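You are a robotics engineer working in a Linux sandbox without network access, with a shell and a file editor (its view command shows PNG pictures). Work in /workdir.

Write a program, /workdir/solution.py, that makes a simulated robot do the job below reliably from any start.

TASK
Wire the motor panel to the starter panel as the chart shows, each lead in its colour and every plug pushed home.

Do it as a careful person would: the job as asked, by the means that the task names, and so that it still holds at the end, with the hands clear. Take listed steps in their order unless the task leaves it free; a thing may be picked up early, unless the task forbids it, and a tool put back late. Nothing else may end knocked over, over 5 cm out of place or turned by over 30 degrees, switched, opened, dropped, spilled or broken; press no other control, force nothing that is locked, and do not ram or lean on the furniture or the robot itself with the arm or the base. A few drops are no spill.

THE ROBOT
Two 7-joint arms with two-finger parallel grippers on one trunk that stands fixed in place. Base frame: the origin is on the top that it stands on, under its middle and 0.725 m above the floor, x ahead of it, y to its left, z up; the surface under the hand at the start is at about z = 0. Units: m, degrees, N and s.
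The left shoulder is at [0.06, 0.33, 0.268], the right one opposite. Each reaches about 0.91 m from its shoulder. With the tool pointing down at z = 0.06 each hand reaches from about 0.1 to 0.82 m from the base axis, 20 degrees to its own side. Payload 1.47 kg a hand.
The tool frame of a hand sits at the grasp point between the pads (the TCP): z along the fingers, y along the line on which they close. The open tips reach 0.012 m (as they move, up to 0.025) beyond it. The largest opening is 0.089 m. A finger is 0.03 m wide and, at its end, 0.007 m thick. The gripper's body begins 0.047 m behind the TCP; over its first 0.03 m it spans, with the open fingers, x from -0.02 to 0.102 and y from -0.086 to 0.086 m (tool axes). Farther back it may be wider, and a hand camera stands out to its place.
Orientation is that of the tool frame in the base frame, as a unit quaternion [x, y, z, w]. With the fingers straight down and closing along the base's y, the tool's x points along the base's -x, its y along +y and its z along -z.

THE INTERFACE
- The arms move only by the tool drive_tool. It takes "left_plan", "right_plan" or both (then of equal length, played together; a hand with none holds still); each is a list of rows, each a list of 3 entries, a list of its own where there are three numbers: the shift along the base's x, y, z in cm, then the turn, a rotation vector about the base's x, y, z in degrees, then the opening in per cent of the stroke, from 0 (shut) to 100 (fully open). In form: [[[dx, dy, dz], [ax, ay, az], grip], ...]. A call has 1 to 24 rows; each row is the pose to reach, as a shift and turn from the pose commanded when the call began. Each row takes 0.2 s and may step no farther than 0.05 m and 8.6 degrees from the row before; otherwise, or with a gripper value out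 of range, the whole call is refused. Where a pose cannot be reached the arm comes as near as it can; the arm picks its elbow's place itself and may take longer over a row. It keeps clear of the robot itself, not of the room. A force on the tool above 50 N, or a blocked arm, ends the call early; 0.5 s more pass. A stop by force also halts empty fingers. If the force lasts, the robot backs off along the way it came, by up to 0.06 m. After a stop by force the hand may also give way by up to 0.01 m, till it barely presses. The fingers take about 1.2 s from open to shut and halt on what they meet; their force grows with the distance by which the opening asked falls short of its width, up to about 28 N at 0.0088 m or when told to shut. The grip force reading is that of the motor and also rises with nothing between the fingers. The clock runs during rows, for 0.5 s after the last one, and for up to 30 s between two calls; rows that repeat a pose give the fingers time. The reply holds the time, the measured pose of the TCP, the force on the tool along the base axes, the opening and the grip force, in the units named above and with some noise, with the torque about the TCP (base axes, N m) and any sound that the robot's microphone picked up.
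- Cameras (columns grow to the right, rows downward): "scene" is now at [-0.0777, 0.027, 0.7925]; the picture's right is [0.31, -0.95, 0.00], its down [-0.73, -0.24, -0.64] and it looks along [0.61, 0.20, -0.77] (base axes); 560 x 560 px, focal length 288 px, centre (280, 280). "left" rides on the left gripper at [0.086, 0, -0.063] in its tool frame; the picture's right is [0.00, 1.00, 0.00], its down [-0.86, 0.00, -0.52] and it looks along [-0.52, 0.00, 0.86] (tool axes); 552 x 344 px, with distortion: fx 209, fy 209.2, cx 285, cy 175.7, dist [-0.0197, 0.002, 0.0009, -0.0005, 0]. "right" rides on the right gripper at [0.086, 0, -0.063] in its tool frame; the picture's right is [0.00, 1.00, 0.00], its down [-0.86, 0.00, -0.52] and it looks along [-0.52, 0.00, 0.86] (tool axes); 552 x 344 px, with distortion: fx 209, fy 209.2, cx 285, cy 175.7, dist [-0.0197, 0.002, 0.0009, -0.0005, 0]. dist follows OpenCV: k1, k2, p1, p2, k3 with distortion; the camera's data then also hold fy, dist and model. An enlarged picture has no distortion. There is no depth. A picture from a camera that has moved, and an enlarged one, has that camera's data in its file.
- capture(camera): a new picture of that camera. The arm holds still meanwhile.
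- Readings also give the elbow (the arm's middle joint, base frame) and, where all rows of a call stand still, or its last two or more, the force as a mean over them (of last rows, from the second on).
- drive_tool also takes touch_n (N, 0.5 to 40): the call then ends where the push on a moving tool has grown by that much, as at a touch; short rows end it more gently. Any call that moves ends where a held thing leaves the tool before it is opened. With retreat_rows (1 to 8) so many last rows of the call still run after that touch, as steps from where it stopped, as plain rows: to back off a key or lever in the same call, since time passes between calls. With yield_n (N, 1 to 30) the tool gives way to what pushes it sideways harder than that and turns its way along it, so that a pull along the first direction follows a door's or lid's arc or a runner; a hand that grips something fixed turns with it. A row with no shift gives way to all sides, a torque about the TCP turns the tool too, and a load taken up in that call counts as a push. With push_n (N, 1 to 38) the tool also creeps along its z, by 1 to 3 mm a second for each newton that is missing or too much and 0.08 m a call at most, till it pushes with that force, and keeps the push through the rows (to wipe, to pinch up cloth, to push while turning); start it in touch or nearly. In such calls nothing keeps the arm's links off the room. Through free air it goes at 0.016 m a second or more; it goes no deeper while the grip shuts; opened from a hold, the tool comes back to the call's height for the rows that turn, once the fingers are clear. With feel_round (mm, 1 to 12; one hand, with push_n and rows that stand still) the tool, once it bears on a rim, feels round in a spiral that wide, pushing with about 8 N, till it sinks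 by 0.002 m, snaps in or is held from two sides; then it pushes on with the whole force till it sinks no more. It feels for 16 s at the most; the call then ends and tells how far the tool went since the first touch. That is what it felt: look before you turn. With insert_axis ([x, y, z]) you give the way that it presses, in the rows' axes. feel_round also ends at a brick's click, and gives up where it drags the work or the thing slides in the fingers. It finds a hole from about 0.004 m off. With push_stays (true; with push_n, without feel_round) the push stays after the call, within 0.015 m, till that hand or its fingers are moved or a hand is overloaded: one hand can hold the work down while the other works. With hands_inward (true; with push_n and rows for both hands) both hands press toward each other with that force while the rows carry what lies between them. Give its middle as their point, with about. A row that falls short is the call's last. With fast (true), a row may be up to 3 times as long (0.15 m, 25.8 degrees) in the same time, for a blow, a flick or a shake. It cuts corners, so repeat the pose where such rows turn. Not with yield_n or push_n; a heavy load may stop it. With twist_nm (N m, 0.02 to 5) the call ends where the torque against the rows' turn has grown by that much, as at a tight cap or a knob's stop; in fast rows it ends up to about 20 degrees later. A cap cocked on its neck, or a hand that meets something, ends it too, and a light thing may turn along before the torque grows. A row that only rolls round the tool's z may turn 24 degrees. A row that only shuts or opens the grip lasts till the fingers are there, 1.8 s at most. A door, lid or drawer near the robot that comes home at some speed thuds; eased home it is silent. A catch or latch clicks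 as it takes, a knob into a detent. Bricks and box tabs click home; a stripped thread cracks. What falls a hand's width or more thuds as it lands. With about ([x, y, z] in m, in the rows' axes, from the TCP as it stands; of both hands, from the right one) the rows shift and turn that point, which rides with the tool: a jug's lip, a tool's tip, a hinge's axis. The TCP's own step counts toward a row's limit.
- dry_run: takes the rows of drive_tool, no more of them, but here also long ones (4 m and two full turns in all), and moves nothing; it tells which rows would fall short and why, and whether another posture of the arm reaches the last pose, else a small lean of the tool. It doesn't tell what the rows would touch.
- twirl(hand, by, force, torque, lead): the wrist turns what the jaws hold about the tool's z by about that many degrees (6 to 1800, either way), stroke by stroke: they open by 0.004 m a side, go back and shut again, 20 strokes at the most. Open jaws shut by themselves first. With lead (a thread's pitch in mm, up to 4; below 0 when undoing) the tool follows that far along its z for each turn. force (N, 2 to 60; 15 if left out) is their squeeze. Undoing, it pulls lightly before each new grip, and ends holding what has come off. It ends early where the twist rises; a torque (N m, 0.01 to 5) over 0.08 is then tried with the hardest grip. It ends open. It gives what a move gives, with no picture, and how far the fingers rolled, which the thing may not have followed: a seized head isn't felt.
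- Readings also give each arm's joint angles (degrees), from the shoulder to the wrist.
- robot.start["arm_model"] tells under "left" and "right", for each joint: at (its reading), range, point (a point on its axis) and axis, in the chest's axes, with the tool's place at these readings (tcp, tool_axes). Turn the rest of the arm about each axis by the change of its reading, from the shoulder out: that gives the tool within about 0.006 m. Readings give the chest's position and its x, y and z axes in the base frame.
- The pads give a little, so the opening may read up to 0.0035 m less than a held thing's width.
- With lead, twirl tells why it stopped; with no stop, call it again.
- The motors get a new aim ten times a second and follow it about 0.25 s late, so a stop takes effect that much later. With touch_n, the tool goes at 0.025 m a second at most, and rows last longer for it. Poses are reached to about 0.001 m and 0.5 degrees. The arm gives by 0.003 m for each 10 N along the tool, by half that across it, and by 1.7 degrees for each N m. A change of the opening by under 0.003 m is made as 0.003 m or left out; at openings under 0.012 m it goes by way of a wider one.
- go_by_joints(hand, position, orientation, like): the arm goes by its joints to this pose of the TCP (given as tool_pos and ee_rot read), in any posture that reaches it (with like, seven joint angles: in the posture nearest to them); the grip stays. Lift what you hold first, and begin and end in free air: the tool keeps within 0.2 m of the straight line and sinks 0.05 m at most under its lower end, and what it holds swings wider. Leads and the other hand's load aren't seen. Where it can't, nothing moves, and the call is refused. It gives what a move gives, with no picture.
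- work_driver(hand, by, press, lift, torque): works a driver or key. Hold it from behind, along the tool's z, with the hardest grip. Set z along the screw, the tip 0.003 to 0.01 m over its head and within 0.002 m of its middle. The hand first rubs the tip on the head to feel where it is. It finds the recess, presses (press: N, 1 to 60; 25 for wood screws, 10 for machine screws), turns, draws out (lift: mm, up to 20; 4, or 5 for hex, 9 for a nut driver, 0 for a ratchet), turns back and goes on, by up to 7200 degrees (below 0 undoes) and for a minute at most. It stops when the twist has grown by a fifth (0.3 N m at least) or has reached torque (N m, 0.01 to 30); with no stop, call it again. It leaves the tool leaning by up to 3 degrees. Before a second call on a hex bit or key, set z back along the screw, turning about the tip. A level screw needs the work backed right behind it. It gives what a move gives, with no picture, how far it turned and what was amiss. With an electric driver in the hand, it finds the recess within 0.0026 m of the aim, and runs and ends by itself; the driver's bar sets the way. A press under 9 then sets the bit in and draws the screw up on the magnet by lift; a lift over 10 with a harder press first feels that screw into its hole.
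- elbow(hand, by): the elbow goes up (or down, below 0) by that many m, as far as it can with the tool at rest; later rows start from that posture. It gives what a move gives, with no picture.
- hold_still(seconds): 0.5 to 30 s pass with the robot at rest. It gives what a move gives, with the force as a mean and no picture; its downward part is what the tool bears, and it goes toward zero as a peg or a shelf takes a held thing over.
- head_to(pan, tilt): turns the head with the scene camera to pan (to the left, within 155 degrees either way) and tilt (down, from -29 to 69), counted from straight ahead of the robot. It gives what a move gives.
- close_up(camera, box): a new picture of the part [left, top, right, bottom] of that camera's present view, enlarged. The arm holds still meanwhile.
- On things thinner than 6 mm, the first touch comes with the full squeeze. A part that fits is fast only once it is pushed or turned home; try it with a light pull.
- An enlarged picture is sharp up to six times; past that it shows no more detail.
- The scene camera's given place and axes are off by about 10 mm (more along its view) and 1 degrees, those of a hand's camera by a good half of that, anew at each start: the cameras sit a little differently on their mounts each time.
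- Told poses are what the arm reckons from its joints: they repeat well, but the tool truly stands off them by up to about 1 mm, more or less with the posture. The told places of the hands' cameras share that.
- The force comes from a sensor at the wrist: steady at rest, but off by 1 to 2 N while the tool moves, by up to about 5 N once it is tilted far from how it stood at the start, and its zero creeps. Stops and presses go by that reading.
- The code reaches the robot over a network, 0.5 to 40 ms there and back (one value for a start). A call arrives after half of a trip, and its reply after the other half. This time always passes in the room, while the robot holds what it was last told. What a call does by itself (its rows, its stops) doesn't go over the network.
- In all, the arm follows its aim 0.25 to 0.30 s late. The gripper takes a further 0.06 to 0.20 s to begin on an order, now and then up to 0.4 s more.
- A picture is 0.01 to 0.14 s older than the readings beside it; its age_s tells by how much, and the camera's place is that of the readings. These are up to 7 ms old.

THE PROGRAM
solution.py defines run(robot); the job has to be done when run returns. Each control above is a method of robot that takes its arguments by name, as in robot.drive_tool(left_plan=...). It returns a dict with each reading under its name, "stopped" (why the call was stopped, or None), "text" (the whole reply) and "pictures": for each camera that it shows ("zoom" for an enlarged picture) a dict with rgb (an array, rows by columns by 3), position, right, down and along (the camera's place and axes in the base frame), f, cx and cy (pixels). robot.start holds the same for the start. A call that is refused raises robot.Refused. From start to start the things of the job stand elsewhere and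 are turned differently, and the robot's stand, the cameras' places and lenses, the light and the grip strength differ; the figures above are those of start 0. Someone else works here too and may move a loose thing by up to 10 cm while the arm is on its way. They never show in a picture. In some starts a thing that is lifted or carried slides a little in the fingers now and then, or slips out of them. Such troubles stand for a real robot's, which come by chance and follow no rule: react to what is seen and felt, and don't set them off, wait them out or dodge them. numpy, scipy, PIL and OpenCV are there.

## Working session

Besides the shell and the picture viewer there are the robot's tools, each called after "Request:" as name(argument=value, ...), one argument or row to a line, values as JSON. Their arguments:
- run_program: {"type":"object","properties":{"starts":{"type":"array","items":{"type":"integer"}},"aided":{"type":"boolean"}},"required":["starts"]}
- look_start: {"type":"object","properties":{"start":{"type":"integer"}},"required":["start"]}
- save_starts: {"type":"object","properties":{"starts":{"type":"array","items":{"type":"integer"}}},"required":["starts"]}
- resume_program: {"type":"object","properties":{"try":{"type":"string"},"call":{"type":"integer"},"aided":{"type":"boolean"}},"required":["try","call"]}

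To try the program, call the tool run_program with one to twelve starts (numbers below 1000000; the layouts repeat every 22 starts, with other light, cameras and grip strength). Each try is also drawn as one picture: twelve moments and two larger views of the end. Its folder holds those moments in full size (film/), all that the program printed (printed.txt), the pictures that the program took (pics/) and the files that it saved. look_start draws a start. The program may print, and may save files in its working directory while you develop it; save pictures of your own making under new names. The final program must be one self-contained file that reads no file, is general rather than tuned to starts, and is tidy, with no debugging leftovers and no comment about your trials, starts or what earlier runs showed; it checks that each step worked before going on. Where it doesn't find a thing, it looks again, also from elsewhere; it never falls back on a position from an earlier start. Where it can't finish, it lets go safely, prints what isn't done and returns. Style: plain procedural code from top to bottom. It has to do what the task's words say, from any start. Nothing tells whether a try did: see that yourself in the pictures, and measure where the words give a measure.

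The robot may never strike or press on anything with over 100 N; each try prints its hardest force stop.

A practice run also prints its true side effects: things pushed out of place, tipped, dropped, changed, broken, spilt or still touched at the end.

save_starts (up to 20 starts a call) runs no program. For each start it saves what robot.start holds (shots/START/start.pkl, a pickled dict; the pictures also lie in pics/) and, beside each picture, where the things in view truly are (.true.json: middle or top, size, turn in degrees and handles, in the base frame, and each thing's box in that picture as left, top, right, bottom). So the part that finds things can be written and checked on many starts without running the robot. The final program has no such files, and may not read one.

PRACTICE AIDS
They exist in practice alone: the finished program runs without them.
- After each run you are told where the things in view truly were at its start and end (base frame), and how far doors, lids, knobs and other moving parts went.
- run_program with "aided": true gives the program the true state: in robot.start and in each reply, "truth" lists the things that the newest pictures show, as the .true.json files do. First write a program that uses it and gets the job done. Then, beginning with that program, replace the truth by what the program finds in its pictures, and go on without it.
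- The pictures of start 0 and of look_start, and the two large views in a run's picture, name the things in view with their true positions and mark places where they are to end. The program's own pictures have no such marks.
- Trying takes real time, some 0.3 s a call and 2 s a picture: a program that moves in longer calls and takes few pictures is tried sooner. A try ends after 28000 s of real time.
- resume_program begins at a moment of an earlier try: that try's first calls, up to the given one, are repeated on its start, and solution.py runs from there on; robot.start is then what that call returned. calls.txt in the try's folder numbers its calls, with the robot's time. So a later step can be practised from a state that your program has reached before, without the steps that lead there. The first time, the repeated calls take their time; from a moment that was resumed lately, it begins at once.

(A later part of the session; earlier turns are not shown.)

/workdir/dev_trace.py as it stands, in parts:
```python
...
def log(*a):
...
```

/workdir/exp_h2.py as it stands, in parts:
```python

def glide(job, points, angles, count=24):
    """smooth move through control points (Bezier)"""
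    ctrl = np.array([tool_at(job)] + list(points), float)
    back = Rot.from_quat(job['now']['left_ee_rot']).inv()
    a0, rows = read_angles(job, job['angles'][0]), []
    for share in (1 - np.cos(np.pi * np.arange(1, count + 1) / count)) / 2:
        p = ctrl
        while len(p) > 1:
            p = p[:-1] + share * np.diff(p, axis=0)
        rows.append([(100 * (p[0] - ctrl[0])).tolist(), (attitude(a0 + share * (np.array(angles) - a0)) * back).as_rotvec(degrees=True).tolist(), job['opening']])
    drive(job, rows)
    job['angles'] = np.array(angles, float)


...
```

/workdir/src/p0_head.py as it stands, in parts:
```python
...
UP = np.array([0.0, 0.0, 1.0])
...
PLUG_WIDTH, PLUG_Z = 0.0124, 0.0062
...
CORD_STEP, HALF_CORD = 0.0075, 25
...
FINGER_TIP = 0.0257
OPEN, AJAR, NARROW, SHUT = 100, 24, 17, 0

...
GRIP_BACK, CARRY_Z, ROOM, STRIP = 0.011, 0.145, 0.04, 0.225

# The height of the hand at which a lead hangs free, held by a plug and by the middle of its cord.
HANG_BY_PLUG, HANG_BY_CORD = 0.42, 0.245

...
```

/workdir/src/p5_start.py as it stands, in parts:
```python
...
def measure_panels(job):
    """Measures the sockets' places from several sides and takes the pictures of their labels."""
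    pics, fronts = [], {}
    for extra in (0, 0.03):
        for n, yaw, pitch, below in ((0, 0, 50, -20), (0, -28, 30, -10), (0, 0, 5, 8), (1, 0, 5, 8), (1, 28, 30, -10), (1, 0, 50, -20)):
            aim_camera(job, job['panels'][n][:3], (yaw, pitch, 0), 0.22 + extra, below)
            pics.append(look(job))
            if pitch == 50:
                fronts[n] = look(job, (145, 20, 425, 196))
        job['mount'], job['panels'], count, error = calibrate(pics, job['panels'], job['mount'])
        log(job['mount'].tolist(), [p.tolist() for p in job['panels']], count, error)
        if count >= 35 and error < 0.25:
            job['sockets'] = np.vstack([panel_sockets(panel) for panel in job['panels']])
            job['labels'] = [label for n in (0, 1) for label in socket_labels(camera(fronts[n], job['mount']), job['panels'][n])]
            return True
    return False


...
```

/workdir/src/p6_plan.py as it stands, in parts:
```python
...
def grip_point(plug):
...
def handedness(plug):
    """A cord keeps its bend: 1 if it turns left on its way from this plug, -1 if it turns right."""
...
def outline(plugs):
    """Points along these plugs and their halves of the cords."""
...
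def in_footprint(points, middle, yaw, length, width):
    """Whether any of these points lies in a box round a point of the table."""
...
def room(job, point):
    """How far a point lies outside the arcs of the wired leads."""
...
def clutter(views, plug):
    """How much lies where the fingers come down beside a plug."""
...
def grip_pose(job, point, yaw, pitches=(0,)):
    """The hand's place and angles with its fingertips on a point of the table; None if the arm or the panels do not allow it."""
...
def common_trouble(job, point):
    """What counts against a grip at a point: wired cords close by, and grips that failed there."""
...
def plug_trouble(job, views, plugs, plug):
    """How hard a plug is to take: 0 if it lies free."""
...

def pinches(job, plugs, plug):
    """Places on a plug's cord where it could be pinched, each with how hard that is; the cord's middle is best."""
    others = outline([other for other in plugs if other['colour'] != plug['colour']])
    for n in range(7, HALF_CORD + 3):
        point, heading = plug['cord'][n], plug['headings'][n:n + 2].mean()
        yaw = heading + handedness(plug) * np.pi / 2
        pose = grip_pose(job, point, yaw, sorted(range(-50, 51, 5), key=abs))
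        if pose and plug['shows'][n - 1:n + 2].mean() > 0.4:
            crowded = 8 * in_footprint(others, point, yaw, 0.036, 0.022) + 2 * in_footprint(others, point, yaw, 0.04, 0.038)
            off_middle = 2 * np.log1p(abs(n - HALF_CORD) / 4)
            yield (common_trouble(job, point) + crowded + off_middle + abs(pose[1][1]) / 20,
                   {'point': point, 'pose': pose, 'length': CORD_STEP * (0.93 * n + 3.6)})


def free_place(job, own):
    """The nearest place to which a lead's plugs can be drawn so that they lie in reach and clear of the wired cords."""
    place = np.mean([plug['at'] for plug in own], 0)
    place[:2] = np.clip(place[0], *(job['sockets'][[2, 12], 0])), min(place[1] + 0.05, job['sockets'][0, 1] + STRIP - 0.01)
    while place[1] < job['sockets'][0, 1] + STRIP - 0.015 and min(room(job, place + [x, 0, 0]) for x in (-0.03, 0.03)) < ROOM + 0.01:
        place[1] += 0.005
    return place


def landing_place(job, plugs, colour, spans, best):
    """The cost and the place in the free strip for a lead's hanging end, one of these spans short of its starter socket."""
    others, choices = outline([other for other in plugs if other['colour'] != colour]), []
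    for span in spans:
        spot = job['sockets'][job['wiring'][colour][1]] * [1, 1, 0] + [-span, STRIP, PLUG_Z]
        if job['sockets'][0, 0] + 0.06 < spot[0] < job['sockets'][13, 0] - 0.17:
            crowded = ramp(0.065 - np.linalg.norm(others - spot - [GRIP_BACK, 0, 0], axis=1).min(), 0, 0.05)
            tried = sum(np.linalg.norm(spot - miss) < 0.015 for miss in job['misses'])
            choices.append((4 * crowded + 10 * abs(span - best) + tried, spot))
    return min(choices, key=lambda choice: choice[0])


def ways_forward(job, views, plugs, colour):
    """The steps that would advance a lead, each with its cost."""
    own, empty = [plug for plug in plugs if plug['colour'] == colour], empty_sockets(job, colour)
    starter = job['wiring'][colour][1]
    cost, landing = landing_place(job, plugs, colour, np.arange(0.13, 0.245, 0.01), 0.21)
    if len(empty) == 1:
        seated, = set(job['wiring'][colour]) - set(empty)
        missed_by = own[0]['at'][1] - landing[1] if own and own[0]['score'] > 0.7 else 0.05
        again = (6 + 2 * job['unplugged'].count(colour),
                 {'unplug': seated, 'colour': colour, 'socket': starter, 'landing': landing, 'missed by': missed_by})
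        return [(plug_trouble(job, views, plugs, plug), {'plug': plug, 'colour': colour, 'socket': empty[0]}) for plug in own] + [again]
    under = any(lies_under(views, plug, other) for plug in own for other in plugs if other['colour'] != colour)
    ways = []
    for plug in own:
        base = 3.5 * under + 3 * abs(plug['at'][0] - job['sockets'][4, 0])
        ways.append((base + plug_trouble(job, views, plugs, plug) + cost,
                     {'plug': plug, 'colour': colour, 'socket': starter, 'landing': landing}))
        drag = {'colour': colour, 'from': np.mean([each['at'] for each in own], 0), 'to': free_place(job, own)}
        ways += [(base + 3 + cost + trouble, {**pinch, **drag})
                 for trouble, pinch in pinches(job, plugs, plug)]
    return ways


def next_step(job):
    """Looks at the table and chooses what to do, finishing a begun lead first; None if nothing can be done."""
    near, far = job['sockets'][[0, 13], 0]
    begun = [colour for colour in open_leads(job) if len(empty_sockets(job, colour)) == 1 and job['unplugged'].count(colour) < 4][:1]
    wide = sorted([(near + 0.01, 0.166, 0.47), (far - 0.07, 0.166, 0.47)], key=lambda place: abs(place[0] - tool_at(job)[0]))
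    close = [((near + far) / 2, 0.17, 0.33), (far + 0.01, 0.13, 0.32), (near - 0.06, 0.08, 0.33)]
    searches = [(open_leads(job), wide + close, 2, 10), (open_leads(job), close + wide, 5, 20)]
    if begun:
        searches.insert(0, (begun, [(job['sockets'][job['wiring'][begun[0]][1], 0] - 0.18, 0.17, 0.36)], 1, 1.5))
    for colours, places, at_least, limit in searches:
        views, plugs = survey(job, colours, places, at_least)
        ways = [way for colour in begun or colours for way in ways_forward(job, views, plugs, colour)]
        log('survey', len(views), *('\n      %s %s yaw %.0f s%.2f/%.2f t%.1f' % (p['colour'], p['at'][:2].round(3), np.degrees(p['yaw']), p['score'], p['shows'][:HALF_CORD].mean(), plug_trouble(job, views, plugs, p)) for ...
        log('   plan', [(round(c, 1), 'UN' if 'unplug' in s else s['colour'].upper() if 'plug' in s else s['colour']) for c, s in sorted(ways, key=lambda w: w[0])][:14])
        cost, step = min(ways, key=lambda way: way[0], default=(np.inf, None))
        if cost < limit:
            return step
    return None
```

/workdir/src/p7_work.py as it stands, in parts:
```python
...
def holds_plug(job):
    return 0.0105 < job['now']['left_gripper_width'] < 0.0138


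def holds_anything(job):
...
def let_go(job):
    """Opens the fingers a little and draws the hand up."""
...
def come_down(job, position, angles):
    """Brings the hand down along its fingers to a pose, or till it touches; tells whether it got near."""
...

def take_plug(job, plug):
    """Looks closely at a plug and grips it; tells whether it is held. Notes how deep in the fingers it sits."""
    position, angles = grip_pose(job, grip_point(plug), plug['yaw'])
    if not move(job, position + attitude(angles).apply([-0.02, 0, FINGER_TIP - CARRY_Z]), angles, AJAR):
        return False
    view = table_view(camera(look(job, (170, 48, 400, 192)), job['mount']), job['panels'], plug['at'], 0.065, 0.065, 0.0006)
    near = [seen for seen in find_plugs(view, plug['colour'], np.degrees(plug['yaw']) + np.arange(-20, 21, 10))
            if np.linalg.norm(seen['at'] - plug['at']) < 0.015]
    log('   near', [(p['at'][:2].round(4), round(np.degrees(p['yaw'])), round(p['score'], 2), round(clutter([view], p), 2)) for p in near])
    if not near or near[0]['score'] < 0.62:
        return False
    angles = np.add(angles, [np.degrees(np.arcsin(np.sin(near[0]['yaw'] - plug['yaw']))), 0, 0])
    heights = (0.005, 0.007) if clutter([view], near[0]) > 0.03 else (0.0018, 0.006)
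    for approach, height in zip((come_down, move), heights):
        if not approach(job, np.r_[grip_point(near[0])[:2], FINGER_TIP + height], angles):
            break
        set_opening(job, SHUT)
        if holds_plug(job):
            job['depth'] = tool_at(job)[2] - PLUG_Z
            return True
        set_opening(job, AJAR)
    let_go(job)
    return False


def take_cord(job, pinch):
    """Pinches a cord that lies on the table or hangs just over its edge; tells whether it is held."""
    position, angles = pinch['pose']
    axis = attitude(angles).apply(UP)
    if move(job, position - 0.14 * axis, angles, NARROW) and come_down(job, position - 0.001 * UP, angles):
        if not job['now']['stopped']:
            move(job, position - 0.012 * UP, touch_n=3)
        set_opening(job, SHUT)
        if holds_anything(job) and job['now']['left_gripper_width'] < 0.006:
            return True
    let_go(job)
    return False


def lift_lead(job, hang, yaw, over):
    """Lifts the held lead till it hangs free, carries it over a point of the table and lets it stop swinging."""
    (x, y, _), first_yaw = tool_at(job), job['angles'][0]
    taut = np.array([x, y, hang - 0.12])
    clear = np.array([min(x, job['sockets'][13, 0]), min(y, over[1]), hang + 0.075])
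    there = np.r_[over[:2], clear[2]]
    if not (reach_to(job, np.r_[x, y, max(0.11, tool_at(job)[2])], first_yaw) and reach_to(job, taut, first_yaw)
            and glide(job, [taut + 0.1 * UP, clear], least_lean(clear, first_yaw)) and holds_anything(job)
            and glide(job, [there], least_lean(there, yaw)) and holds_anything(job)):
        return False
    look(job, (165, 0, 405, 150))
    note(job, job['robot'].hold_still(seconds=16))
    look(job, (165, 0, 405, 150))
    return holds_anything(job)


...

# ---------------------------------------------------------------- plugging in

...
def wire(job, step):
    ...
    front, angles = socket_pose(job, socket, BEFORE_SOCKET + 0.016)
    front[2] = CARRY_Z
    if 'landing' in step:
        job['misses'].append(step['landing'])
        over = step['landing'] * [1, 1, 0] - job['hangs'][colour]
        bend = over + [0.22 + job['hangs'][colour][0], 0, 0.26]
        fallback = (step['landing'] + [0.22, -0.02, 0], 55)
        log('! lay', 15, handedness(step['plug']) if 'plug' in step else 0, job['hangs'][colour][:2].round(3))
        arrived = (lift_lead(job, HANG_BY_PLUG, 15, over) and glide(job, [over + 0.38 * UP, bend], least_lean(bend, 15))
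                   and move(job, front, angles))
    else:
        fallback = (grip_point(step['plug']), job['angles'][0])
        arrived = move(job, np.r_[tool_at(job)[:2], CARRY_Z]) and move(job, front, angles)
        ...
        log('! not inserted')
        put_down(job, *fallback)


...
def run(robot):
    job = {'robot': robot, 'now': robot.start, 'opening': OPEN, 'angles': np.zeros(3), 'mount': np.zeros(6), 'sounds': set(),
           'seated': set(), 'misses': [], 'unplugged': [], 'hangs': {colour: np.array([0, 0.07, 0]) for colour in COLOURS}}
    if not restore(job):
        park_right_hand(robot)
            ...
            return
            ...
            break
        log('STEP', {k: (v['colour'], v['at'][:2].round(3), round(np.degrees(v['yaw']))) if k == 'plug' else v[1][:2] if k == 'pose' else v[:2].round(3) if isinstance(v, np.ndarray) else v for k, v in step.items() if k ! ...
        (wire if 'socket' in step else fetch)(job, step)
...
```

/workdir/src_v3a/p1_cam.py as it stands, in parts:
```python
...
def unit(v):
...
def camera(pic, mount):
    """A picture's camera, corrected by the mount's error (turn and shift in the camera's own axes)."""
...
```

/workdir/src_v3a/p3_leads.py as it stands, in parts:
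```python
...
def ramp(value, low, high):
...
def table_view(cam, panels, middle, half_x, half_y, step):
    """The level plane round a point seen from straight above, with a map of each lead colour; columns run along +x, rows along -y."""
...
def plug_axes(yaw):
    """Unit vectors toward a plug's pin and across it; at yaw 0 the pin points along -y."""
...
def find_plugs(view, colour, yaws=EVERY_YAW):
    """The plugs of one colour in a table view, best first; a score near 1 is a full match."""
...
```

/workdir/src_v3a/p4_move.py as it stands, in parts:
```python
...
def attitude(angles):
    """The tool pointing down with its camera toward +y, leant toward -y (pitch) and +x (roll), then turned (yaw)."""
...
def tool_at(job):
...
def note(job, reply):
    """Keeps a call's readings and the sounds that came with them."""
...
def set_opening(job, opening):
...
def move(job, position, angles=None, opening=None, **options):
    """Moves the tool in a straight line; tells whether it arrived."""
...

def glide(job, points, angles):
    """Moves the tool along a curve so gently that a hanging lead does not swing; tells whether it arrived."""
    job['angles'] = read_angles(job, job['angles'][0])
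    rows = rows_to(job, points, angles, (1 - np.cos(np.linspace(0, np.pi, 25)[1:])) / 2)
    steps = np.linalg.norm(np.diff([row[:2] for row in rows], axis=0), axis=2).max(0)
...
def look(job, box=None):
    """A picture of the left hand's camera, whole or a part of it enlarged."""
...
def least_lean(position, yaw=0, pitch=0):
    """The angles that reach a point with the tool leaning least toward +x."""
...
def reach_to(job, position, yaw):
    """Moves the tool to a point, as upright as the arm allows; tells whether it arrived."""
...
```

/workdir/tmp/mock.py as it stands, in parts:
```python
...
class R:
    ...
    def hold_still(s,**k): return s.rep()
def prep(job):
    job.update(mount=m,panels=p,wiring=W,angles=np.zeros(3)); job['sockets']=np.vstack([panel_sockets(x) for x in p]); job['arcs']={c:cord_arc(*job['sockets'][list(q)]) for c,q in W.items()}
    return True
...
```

View /workdir/tmp/a.png

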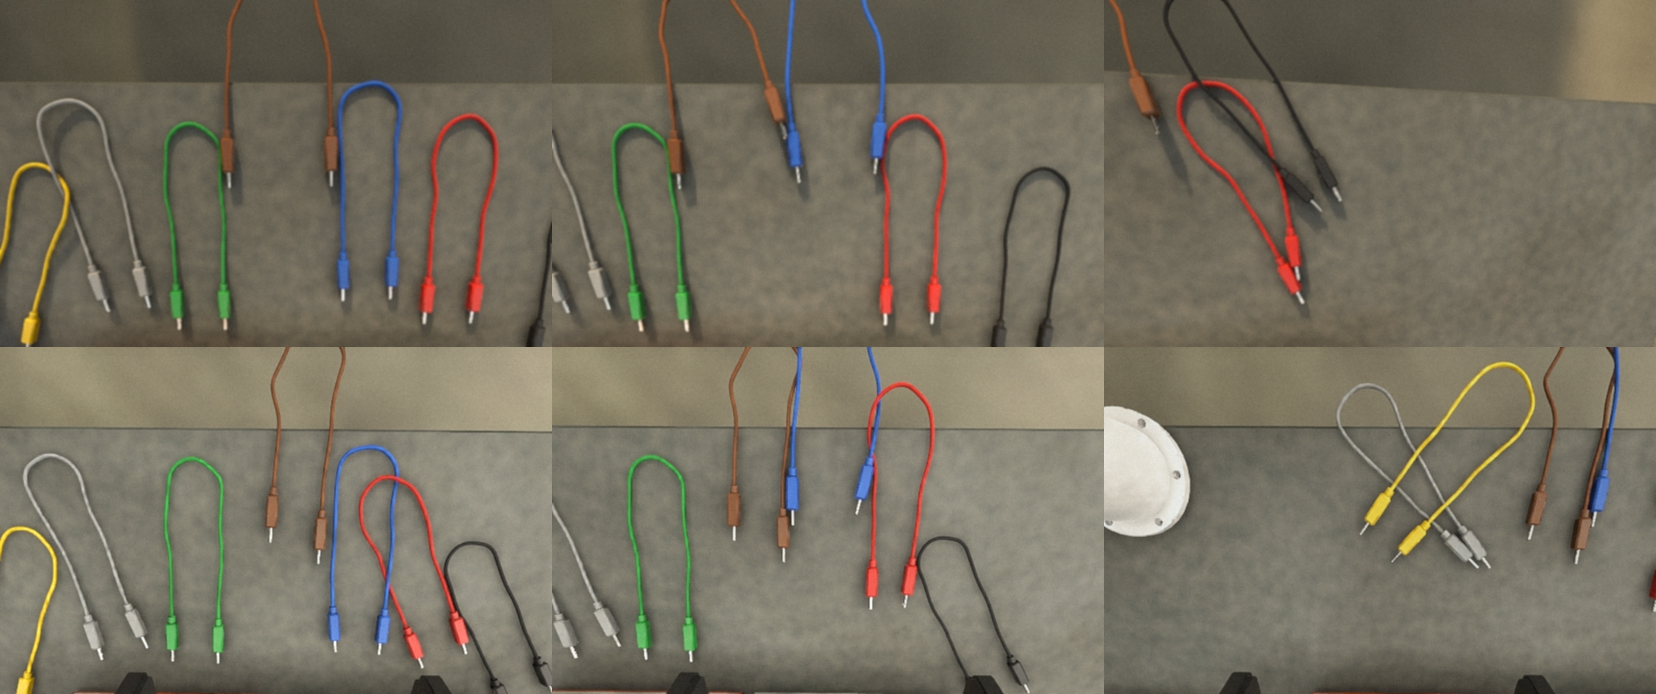

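```bash
cd /workdir; python - <<'E'
s=open('src/p6_plan.py').read()
a=s.index('def pinches'); b=s.index('def landing_place')
s=s[:a]+'''def pinches(job, plugs, plug):
    """Places on a plug's cord where it could be pinched, each with how hard that is; the cord's middle is best."""
    others = outline([other for other in plugs if other['colour'] != plug['colour']])
    for n in range(7, HALF_CORD + 3):
        point = plug['cord'][[n - 2, n, n, n + 2]].mean(0)
        yaw = plug['headings'][n - 1:n + 3].mean() + handedness(plug) * np.pi / 2
        pose = grip_pose(job, point, yaw, sorted(range(-50, 51, 5), key=abs))
        if pose and room(job, point) > 0.012 and plug['shows'][n - 1:n + 2].mean() > 0.4:
            crowded = 8 * in_footprint(others, point, yaw, 0.036, 0.025) + 2 * in_footprint(others, point, yaw, 0.04, 0.04)
            awkward = 2 * np.log1p(abs(n - HALF_CORD) / 4) + abs(pose[1][1]) / 20 + 3 * ramp(point[1] - job['strip'], 0.11, 0.16)
            yield (common_trouble(job, point) + crowded + awkward,
                   {'point': point, 'pose': pose, 'length': CORD_STEP * (0.93 * n + 3.6), 'carry': n > HALF_CORD - 4})


def free_places(job, plugs, plug):
    """Places in the strip where a lead's plugs could lie in reach, each with how unfit it is."""
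    others = outline([other for other in plugs if other['colour'] != plug['colour']])
    for x in np.linspace(*job['sockets'][[2, 12], 0], 20):
        place = np.array([x, job['strip'] - 0.012, PLUG_Z])
        crowded = ramp(0.1 - np.linalg.norm(others - place, axis=1).min(), 0, 0.05)
        tried = sum(np.linalg.norm(place - miss) < 0.03 for miss in job['misses'])
        yield 3 * crowded + 2 * ramp(-room(job, place), -0.08, -0.04) + abs(x - plug['at'][0]) + tried, place


def fetches(job, plugs, plug):
    """Ways to bring a plug to the strip, with their costs: its lead is carried there, or dragged if it is under wired cords."""
    buried = any(room(job, each['at']) < 0.02 for each in plugs if each['colour'] == plug['colour'])
    unfit, free = min(free_places(job, plugs, plug), key=lambda choice: choice[0])
    near = np.array([np.clip(plug['at'][0], *job['sockets'][[2, 12], 0]), max(plug['at'][1], free[1]), PLUG_Z])
    for trouble, pinch in pinches(job, plugs, plug):
        step = dict(pinch, colour=plug['colour'], origin=plug['at'])
        if pinch['carry'] and not buried:
            yield trouble + unfit, dict(step, place=free)
        elif np.linalg.norm(near - plug['at']) > 0.025:
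            yield trouble + 3 * (not buried), dict(step, place=near, carry=False)


'''+s[b:]
a=s.index("        base = 3.5 * under"); b=s.index('    return ways')
s=s[:a]+'''        base = cost + 3.5 * under + 3 * abs(plug['at'][0] - job['sockets'][4, 0])
        ways.append((base + plug_trouble(job, views, plugs, plug) - 4 * (colour == job['fetched']),
                     {'plug': plug, 'colour': colour, 'socket': starter, 'landing': landing}))
        ways += [(base + 3 + trouble, step) for trouble, step in fetches(job, plugs, plug)]
'''+s[b:]
s=s.replace("spot = job['sockets'][job['wiring'][colour][1]] * [1, 1, 0] + [-span, STRIP, PLUG_Z]","spot = np.array([job['sockets'][job['wiring'][colour][1], 0] - span, job['strip'], PLUG_Z])")
a=s.index('def landing_place'); b=s.index('def ways_forward')
s=s[:a]+'''def landing_places(job, plugs, colour):
    """Places in the strip for the hanging end of a lead that is in its starter socket, each with how unfit it is."""
    others = outline([other for other in plugs if other['colour'] != colour])
    for span in np.arange(0.13, 0.245, 0.01):
        place = np.array([job['sockets'][job['wiring'][colour][1], 0] - span, job['strip'], PLUG_Z])
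        if job['sockets'][0, 0] + 0.06 < place[0] < job['sockets'][13, 0] - 0.17:
            crowded = ramp(0.065 - np.linalg.norm(others - place - [GRIP_BACK, 0, 0], axis=1).min(), 0, 0.05)
            tried = sum(np.linalg.norm(place - miss) < 0.015 for miss in job['misses'])
            yield 4 * crowded + 10 * abs(span - 0.21) + tried, place


def cheapest(choices):
    return min(choices, key=lambda choice: choice[0], default=(np.inf, None))


'''+s[b:]
s=s.replace("landing_place(job, plugs, colour, np.arange(0.13, 0.245, 0.01), 0.21)","cheapest(landing_places(job, plugs, colour))")
s=s.replace("min(free_places(job, plugs, plug), key=lambda choice: choice[0])","cheapest(free_places(job, plugs, plug))")
s=s.replace("cost, step = min(ways, key=lambda way: way[0], default=(np.inf, None))","cost, step = cheapest(ways)")
open('src/p6_plan.py','w').write(s)

s=open('src/p5_start.py').read()
s=s.replace("""            job['labels'] =""","""            job['strip'] = job['sockets'][:, 1].mean() + STRIP
            job['labels'] =""")
open('src/p5_start.py','w').write(s)

s=open('src/p0_head.py').read()
s=s.replace("100, 24, 17, 0","100, 24, 20, 0").replace("0.42, 0.245","0.495, 0.3").replace("# The height of the hand at which a lead hangs free","# The height of the hand at which a lead hangs clear of the others")
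open('src/p0_head.py','w').write(s)

s=open('src/p4_move.py').read()
s=s.replace("def glide(job, points, angles):","def glide(job, points, angles, count=24):").replace("np.linspace(0, np.pi, 25)","np.linspace(0, np.pi, count + 1)")
open('src/p4_move.py','w').write(s)

s=open('src/p7_work.py').read()
s=s.replace("return 0.0105 < job['now']['left_gripper_width'] < 0.0138","return 0.0105 < job['now']['left_gripper_width'] < 0.0152")
a=s.index('def take_plug'); b=s.index('def take_cord')
s=s[:a]+'''def sight_plug(job, plug, position, angles, aside):
    """Looks closely at a plug from behind it and so far to its side; returns it as it shows there, or None."""
    if not move(job, position + attitude(angles).apply([-0.02, aside, FINGER_TIP - CARRY_Z]), angles, AJAR):
        return None
    left = 170 - round(1000 * aside)
    view = table_view(camera(look(job, (left, 48, left + 230, 192)), job['mount']), job['panels'], plug['at'], 0.065, 0.065, 0.0006)
    near = [seen for seen in find_plugs(view, plug['colour'], np.degrees(plug['yaw']) + np.arange(-20, 21, 10))
            if np.linalg.norm(seen['at'] - plug['at']) < 0.015]
    log('   near', [(p['at'][:2].round(4), round(np.degrees(p['yaw']), 1), round(p['score'], 2), round(clutter([view], p), 2)) for p in near])
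    return dict(near[0], eye=view['from'], cluttered=clutter([view], near[0]) > 0.03) if near and near[0]['score'] > 0.62 else None


def plug_line(behind, beside):
    """A plug's middle and the way its pin points, from two sightings: its cord may hold it tilted or off the table."""
    level = plug_axes(behind['yaw'])[0]
    if beside:
        first, second = (np.cross(seen['at'] - seen['eye'], plug_axes(seen['yaw'])[0]) for seen in (behind, beside))
        ray, axis = behind['at'] - behind['eye'], unit(np.cross(first, second))
        middle = behind['eye'] + ray * (second @ (beside['eye'] - behind['eye'])) / (second @ ray)
        log('   stereo', round(1e3 * middle[2], 1), round(np.degrees(np.arcsin(axis[2] * np.sign(axis @ level)))))
        if abs(axis[2]) < 0.7 and PLUG_Z + 0.0015 < middle[2] < 0.035:
            return middle, axis * np.sign(axis @ level)
    return behind['at'], level


def take_plug(job, plug):
    """Looks closely at a plug and grips it square to its axis; tells whether it is held. Notes how deep in the fingers it sits."""
    position, angles = grip_pose(job, grip_point(plug), plug['yaw'])
    aside = np.copysign(0.11, (job['sockets'][5] + [0, STRIP, 0] - position) @ plug_axes(plug['yaw'])[1])
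    beside, behind = (sight_plug(job, plug, position, angles, shift) for shift in (aside, 0))
    if not behind:
        return False
    middle, axis = plug_line(behind, beside)
    point, tilt = middle - GRIP_BACK * axis, np.arcsin(axis[2])
    pitch = np.degrees(tilt) if grip_pose(job, point, behind['yaw'], [np.degrees(tilt)]) else 0
    angles = (angles[0] + np.degrees(np.arcsin(np.sin(behind['yaw'] - plug['yaw']))), pitch, 0)
    down = attitude(angles).apply(UP)
    for approach, height in zip((come_down, move), (0.005, 0.007) if behind['cluttered'] else (0.0018, 0.006)):
        past = min(PLUG_Z - 0.0018, (point[2] - height - 0.015 * np.linalg.norm(down[:2])) / -down[2])
        if not approach(job, point + (past - FINGER_TIP) * down, angles):
            break
        set_opening(job, SHUT)
        if holds_plug(job) and not (behind['cluttered'] and job['now']['left_gripper_width'] > 0.0138):
            job['depth'] = (point - tool_at(job)) @ down
            return True
        set_opening(job, AJAR)
    let_go(job)
    return False


'''+s[b:]
s=s.replace("move(job, position - 0.012 * UP, touch_n=3)","move(job, position - 0.02 * UP, touch_n=3)")
a=s.index('def lift_lead'); b=s.index('# ---------------------------------------------------------------- plugging in')
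s=s[:a]+'''def lift_lead(job, height, yaw, over, count):
    """Lifts the held lead till it hangs free and carries it over a point of the table; tells whether it is still held."""
    (x, y, _), first_yaw = tool_at(job), job['angles'][0]
    taut = np.array([x, y, height - 0.195])
    clear = np.array([min(x, job['sockets'][13, 0]), min(y, over[1]), height])
    there = np.r_[over[:2], height]
    return (reach_to(job, np.r_[x, y, max(0.1, tool_at(job)[2])], first_yaw) and reach_to(job, taut, first_yaw)
            and glide(job, [taut + 0.1 * UP, clear], least_lean(clear, first_yaw), count) and holds_anything(job)
            and glide(job, [there], least_lean(there, yaw), count) and holds_anything(job))


def put_down(job, place, yaw):
    """Sets what may be held down on the table at this place and lets go."""
    if job['opening'] == SHUT:
        reach_to(job, np.r_[tool_at(job)[:2], max(CARRY_Z, tool_at(job)[2])], job['angles'][0])
        reach_to(job, np.r_[place[:2], CARRY_Z], yaw)
        come_down(job, np.r_[place[:2], FINGER_TIP + 0.007], job['angles'])
    let_go(job)


def fetch(job, step):
    """Takes a lead by its cord and brings its plugs to a place in the strip, with the cord's loop lying away from the panels."""
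    job['misses'].append(step['point'])
    if not take_cord(job, step):
        return
    job['fetched'] = step['colour']
    origin, place, (yaw, pitch, _) = step['origin'], step['place'], job['angles']
    slack, way = step['point'] - origin, np.array([0, 1.0, 0]) if step['carry'] else unit(place - origin)
    swing = np.arctan2(np.cross(slack, way)[2], slack @ way)
    end, last_yaw = place + step['length'] * way + 0.03 * UP, np.clip(yaw + np.degrees(swing), -255, 70)
    if step['carry']:
        job['misses'].append(place)
        over = place - 0.045 * way
        lift_lead(job, HANG_BY_CORD, last_yaw, over, 12)
        glide(job, [over + 0.21 * UP, over + 0.14 * way + 0.21 * UP, end + 0.08 * UP, end], least_lean(end + 0.06 * UP, last_yaw))
    else:
        for share in np.linspace(0, 1, 2 + int(abs(swing) / 0.5)):
            move(job, origin + Rot.from_rotvec(share * swing * UP).apply(slack) + 0.03 * UP, (yaw + share * (last_yaw - yaw), pitch, 0))
        reach_to(job, end, last_yaw)
    move(job, tool_at(job) - 0.025 * UP, touch_n=3)
    let_go(job)


'''+s[b:]
s=s.replace('''        arrived = (lift_lead(job, HANG_BY_PLUG, 15, over) and glide(job, [over + 0.38 * UP, bend], least_lean(bend, 15))
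                   and move(job, front, angles))
''','''        arrived = lift_lead(job, HANG_BY_PLUG, 15, over, 24)
        if arrived:
            note(job, job['robot'].hold_still(seconds=16))
            look(job, (165, 0, 405, 150))
            arrived = glide(job, [over + 0.38 * UP, bend], least_lean(bend, 15)) and move(job, front, angles)
''')
s=s.replace('''        put_down(job, *fallback)
''','''        job['misses'].append(fallback[0])
        put_down(job, *fallback)
''')
s=s.replace("'unplugged': [], ","'unplugged': [], 'fetched': None,\n           ")
s=s.replace("if k != 'outward' and","if k != 'length' and")
open('src/p7_work.py','w').write(s)
E
sed -i "s/job\['sockets'\]=np.vstack(\[panel_sockets(x) for x in p\]);/job['strip']=.3; job['sockets']=np.vstack([panel_sockets(x) for x in p]);/" tmp/mock.py
./build.sh; cd tmp; timeout 500 python mock.py 2 11; grep -c "STEP" log.txt; grep STEP log.txt | tail -5 | cut -c1-200
```

```text
1201 solution.py
121
STEP {'plug': ('green', array([0.478, 0.139]), -8), 'socket': 7, 'landing': array([0.359, 0.3  ])}
STEP {'point': array([0.476, 0.322]), 'pose': (-135.5, 0), 'colour': 'green', 'landing': array([0.359, 0.3  ]), 'buried': True}
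STEP {'point': array([0.524, 0.383]), 'pose': (-154.0, 0), 'colour': 'brown', 'landing': array([0.343, 0.3  ]), 'buried': True}
STEP {'point': array([0.485, 0.399]), 'pose': (-59.5, 0), 'colour': 'brown', 'landing': array([0.343, 0.3  ]), 'buried': True}
STEP {'plug': ('blue', array([0.617, 0.149]), -15), 'socket': 8, 'landing': array([0.343, 0.3  ])}<string>:56: RuntimeWarning: invalid value encountered in divide
Traceback (most recent call last):
  File "/workdir/tmp/mock.py", line 46, in <module>
    random.seed(seed); t=time.time(); g['run'](R()); print(time.time()-t)
                                      ~~~~~~~~^^^^^
  File "<string>", line 1162, in run
  File "<string>", line 1110, in wire
  File "<string>", line 935, in take_plug
  File "<string>", line 922, in plug_line
ValueError: cannot convert float NaN to integer
```

```bash
cd /workdir; ls; cat build.sh; cat steps.txt; wc -l src/*; cat src/p0_head.py
```

```text
build.sh
dev_run_survey.py
dev_trace.py
exp.sh
exp1.py
exp2.py
exp3.py
exp_begin.py
exp_cals.py
exp_common.py
exp_d1.py
exp_h1.py
exp_h2.py
exp_i1.py
exp_i2.py
exp_ops.py
exp_sw.py
mkcal.py
pics
runs
shots
solution.py
src
src_v1
src_v2
src_v3a
src_v3pre
start0
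steps.txt
tmp
#!/bin/bash
cd /workdir; cat src/p*.py dev_trace.py > solution.py; python -m pyflakes solution.py 2>/dev/null; python -c "import ast;ast.parse(open('/workdir/solution.py').read())"; wc -l solution.py
30
   50 src/p0_head.py
   51 src/p1_cam.py
   99 src/p2_sock.py
  191 src/p3_leads.py
   72 src/p3z_chart.py
  137 src/p4_move.py
   58 src/p5_start.py
  216 src/p6_plan.py
  295 src/p7_work.py
 1169 total
"""Wires the motor panel to the starter panel as the chart shows."""
from itertools import combinations, product

import cv2
import numpy as np
from scipy import ndimage
from scipy.optimize import least_squares, linear_sum_assignment
from scipy.spatial.transform import Rotation as Rot

UP = np.array([0.0, 0.0, 1.0])

# The leads' colours in print, as shares of the paper's red, green and blue.
INKS = {'brown': (0.57, 0.42, 0.35), 'black': (0.31, 0.31, 0.33), 'grey': (0.72, 0.75, 0.79), 'red': (0.92, 0.31, 0.31),
        'yellow': (1.0, 0.92, 0.2), 'blue': (0.27, 0.48, 0.94), 'green': (0.27, 0.72, 0.36)}
COLOURS = list(INKS)

# The panels: height and spacing of the sockets, and the size of a panel's box.
SOCKET_Z, PITCH = 0.05, 0.034
PANEL_HALF, PANEL_DEPTH, PANEL_TOP = 0.127, 0.062, 0.112

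# A plug, measured along its axis from its middle toward the pin.
PIN_TIP, BODY_FRONT, BODY_REAR, PLUG_REAR = 0.0285, 0.012, -0.0205, -0.0285
PLUG_WIDTH, PLUG_Z = 0.0124, 0.0062
EVERY_YAW = range(0, 360, 10)

# A cord is followed in steps; so many of them lead from a plug to its middle.
CORD_STEP, HALF_CORD = 0.0075, 25

# The left arm and its hand.
SHOULDER = np.array([0.06, 0.33, 0.268])
POSTURE = [5, 0, 0, 110, 35, 70, 80]
CAMERA_IN_TOOL = np.array([0.086, 0, -0.063])
FINGER_TIP = 0.0257
OPEN, AJAR, NARROW, SHUT = 100, 24, 20, 0

# The work: how far behind its middle a plug is gripped, the height of the hand that carries it, the room that the
# fingers need beside a wired cord, and how far out from the panels the strip of table lies that no wired cord covers.
GRIP_BACK, CARRY_Z, ROOM, STRIP = 0.011, 0.145, 0.04, 0.225

# The height of the hand at which a lead hangs clear of the others, held by a plug and by the middle of its cord.
HANG_BY_PLUG, HANG_BY_CORD = 0.495, 0.3

# How far out from a panel the fingers hold a plug: with its pin just clear, half in and home, and by its neck.
BEFORE_SOCKET, HALF_HOME, HOME, BY_NECK = 0.0455, 0.03, 0.025, 0.059

# The steps of a push, and about how far the arm gives for each newton.
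PUSHES, GIVE = (10, 16, 20, 23, 26, 29), 0.00035

# How many steps of work are tried before giving up.
MOST_STEPS = 70
```

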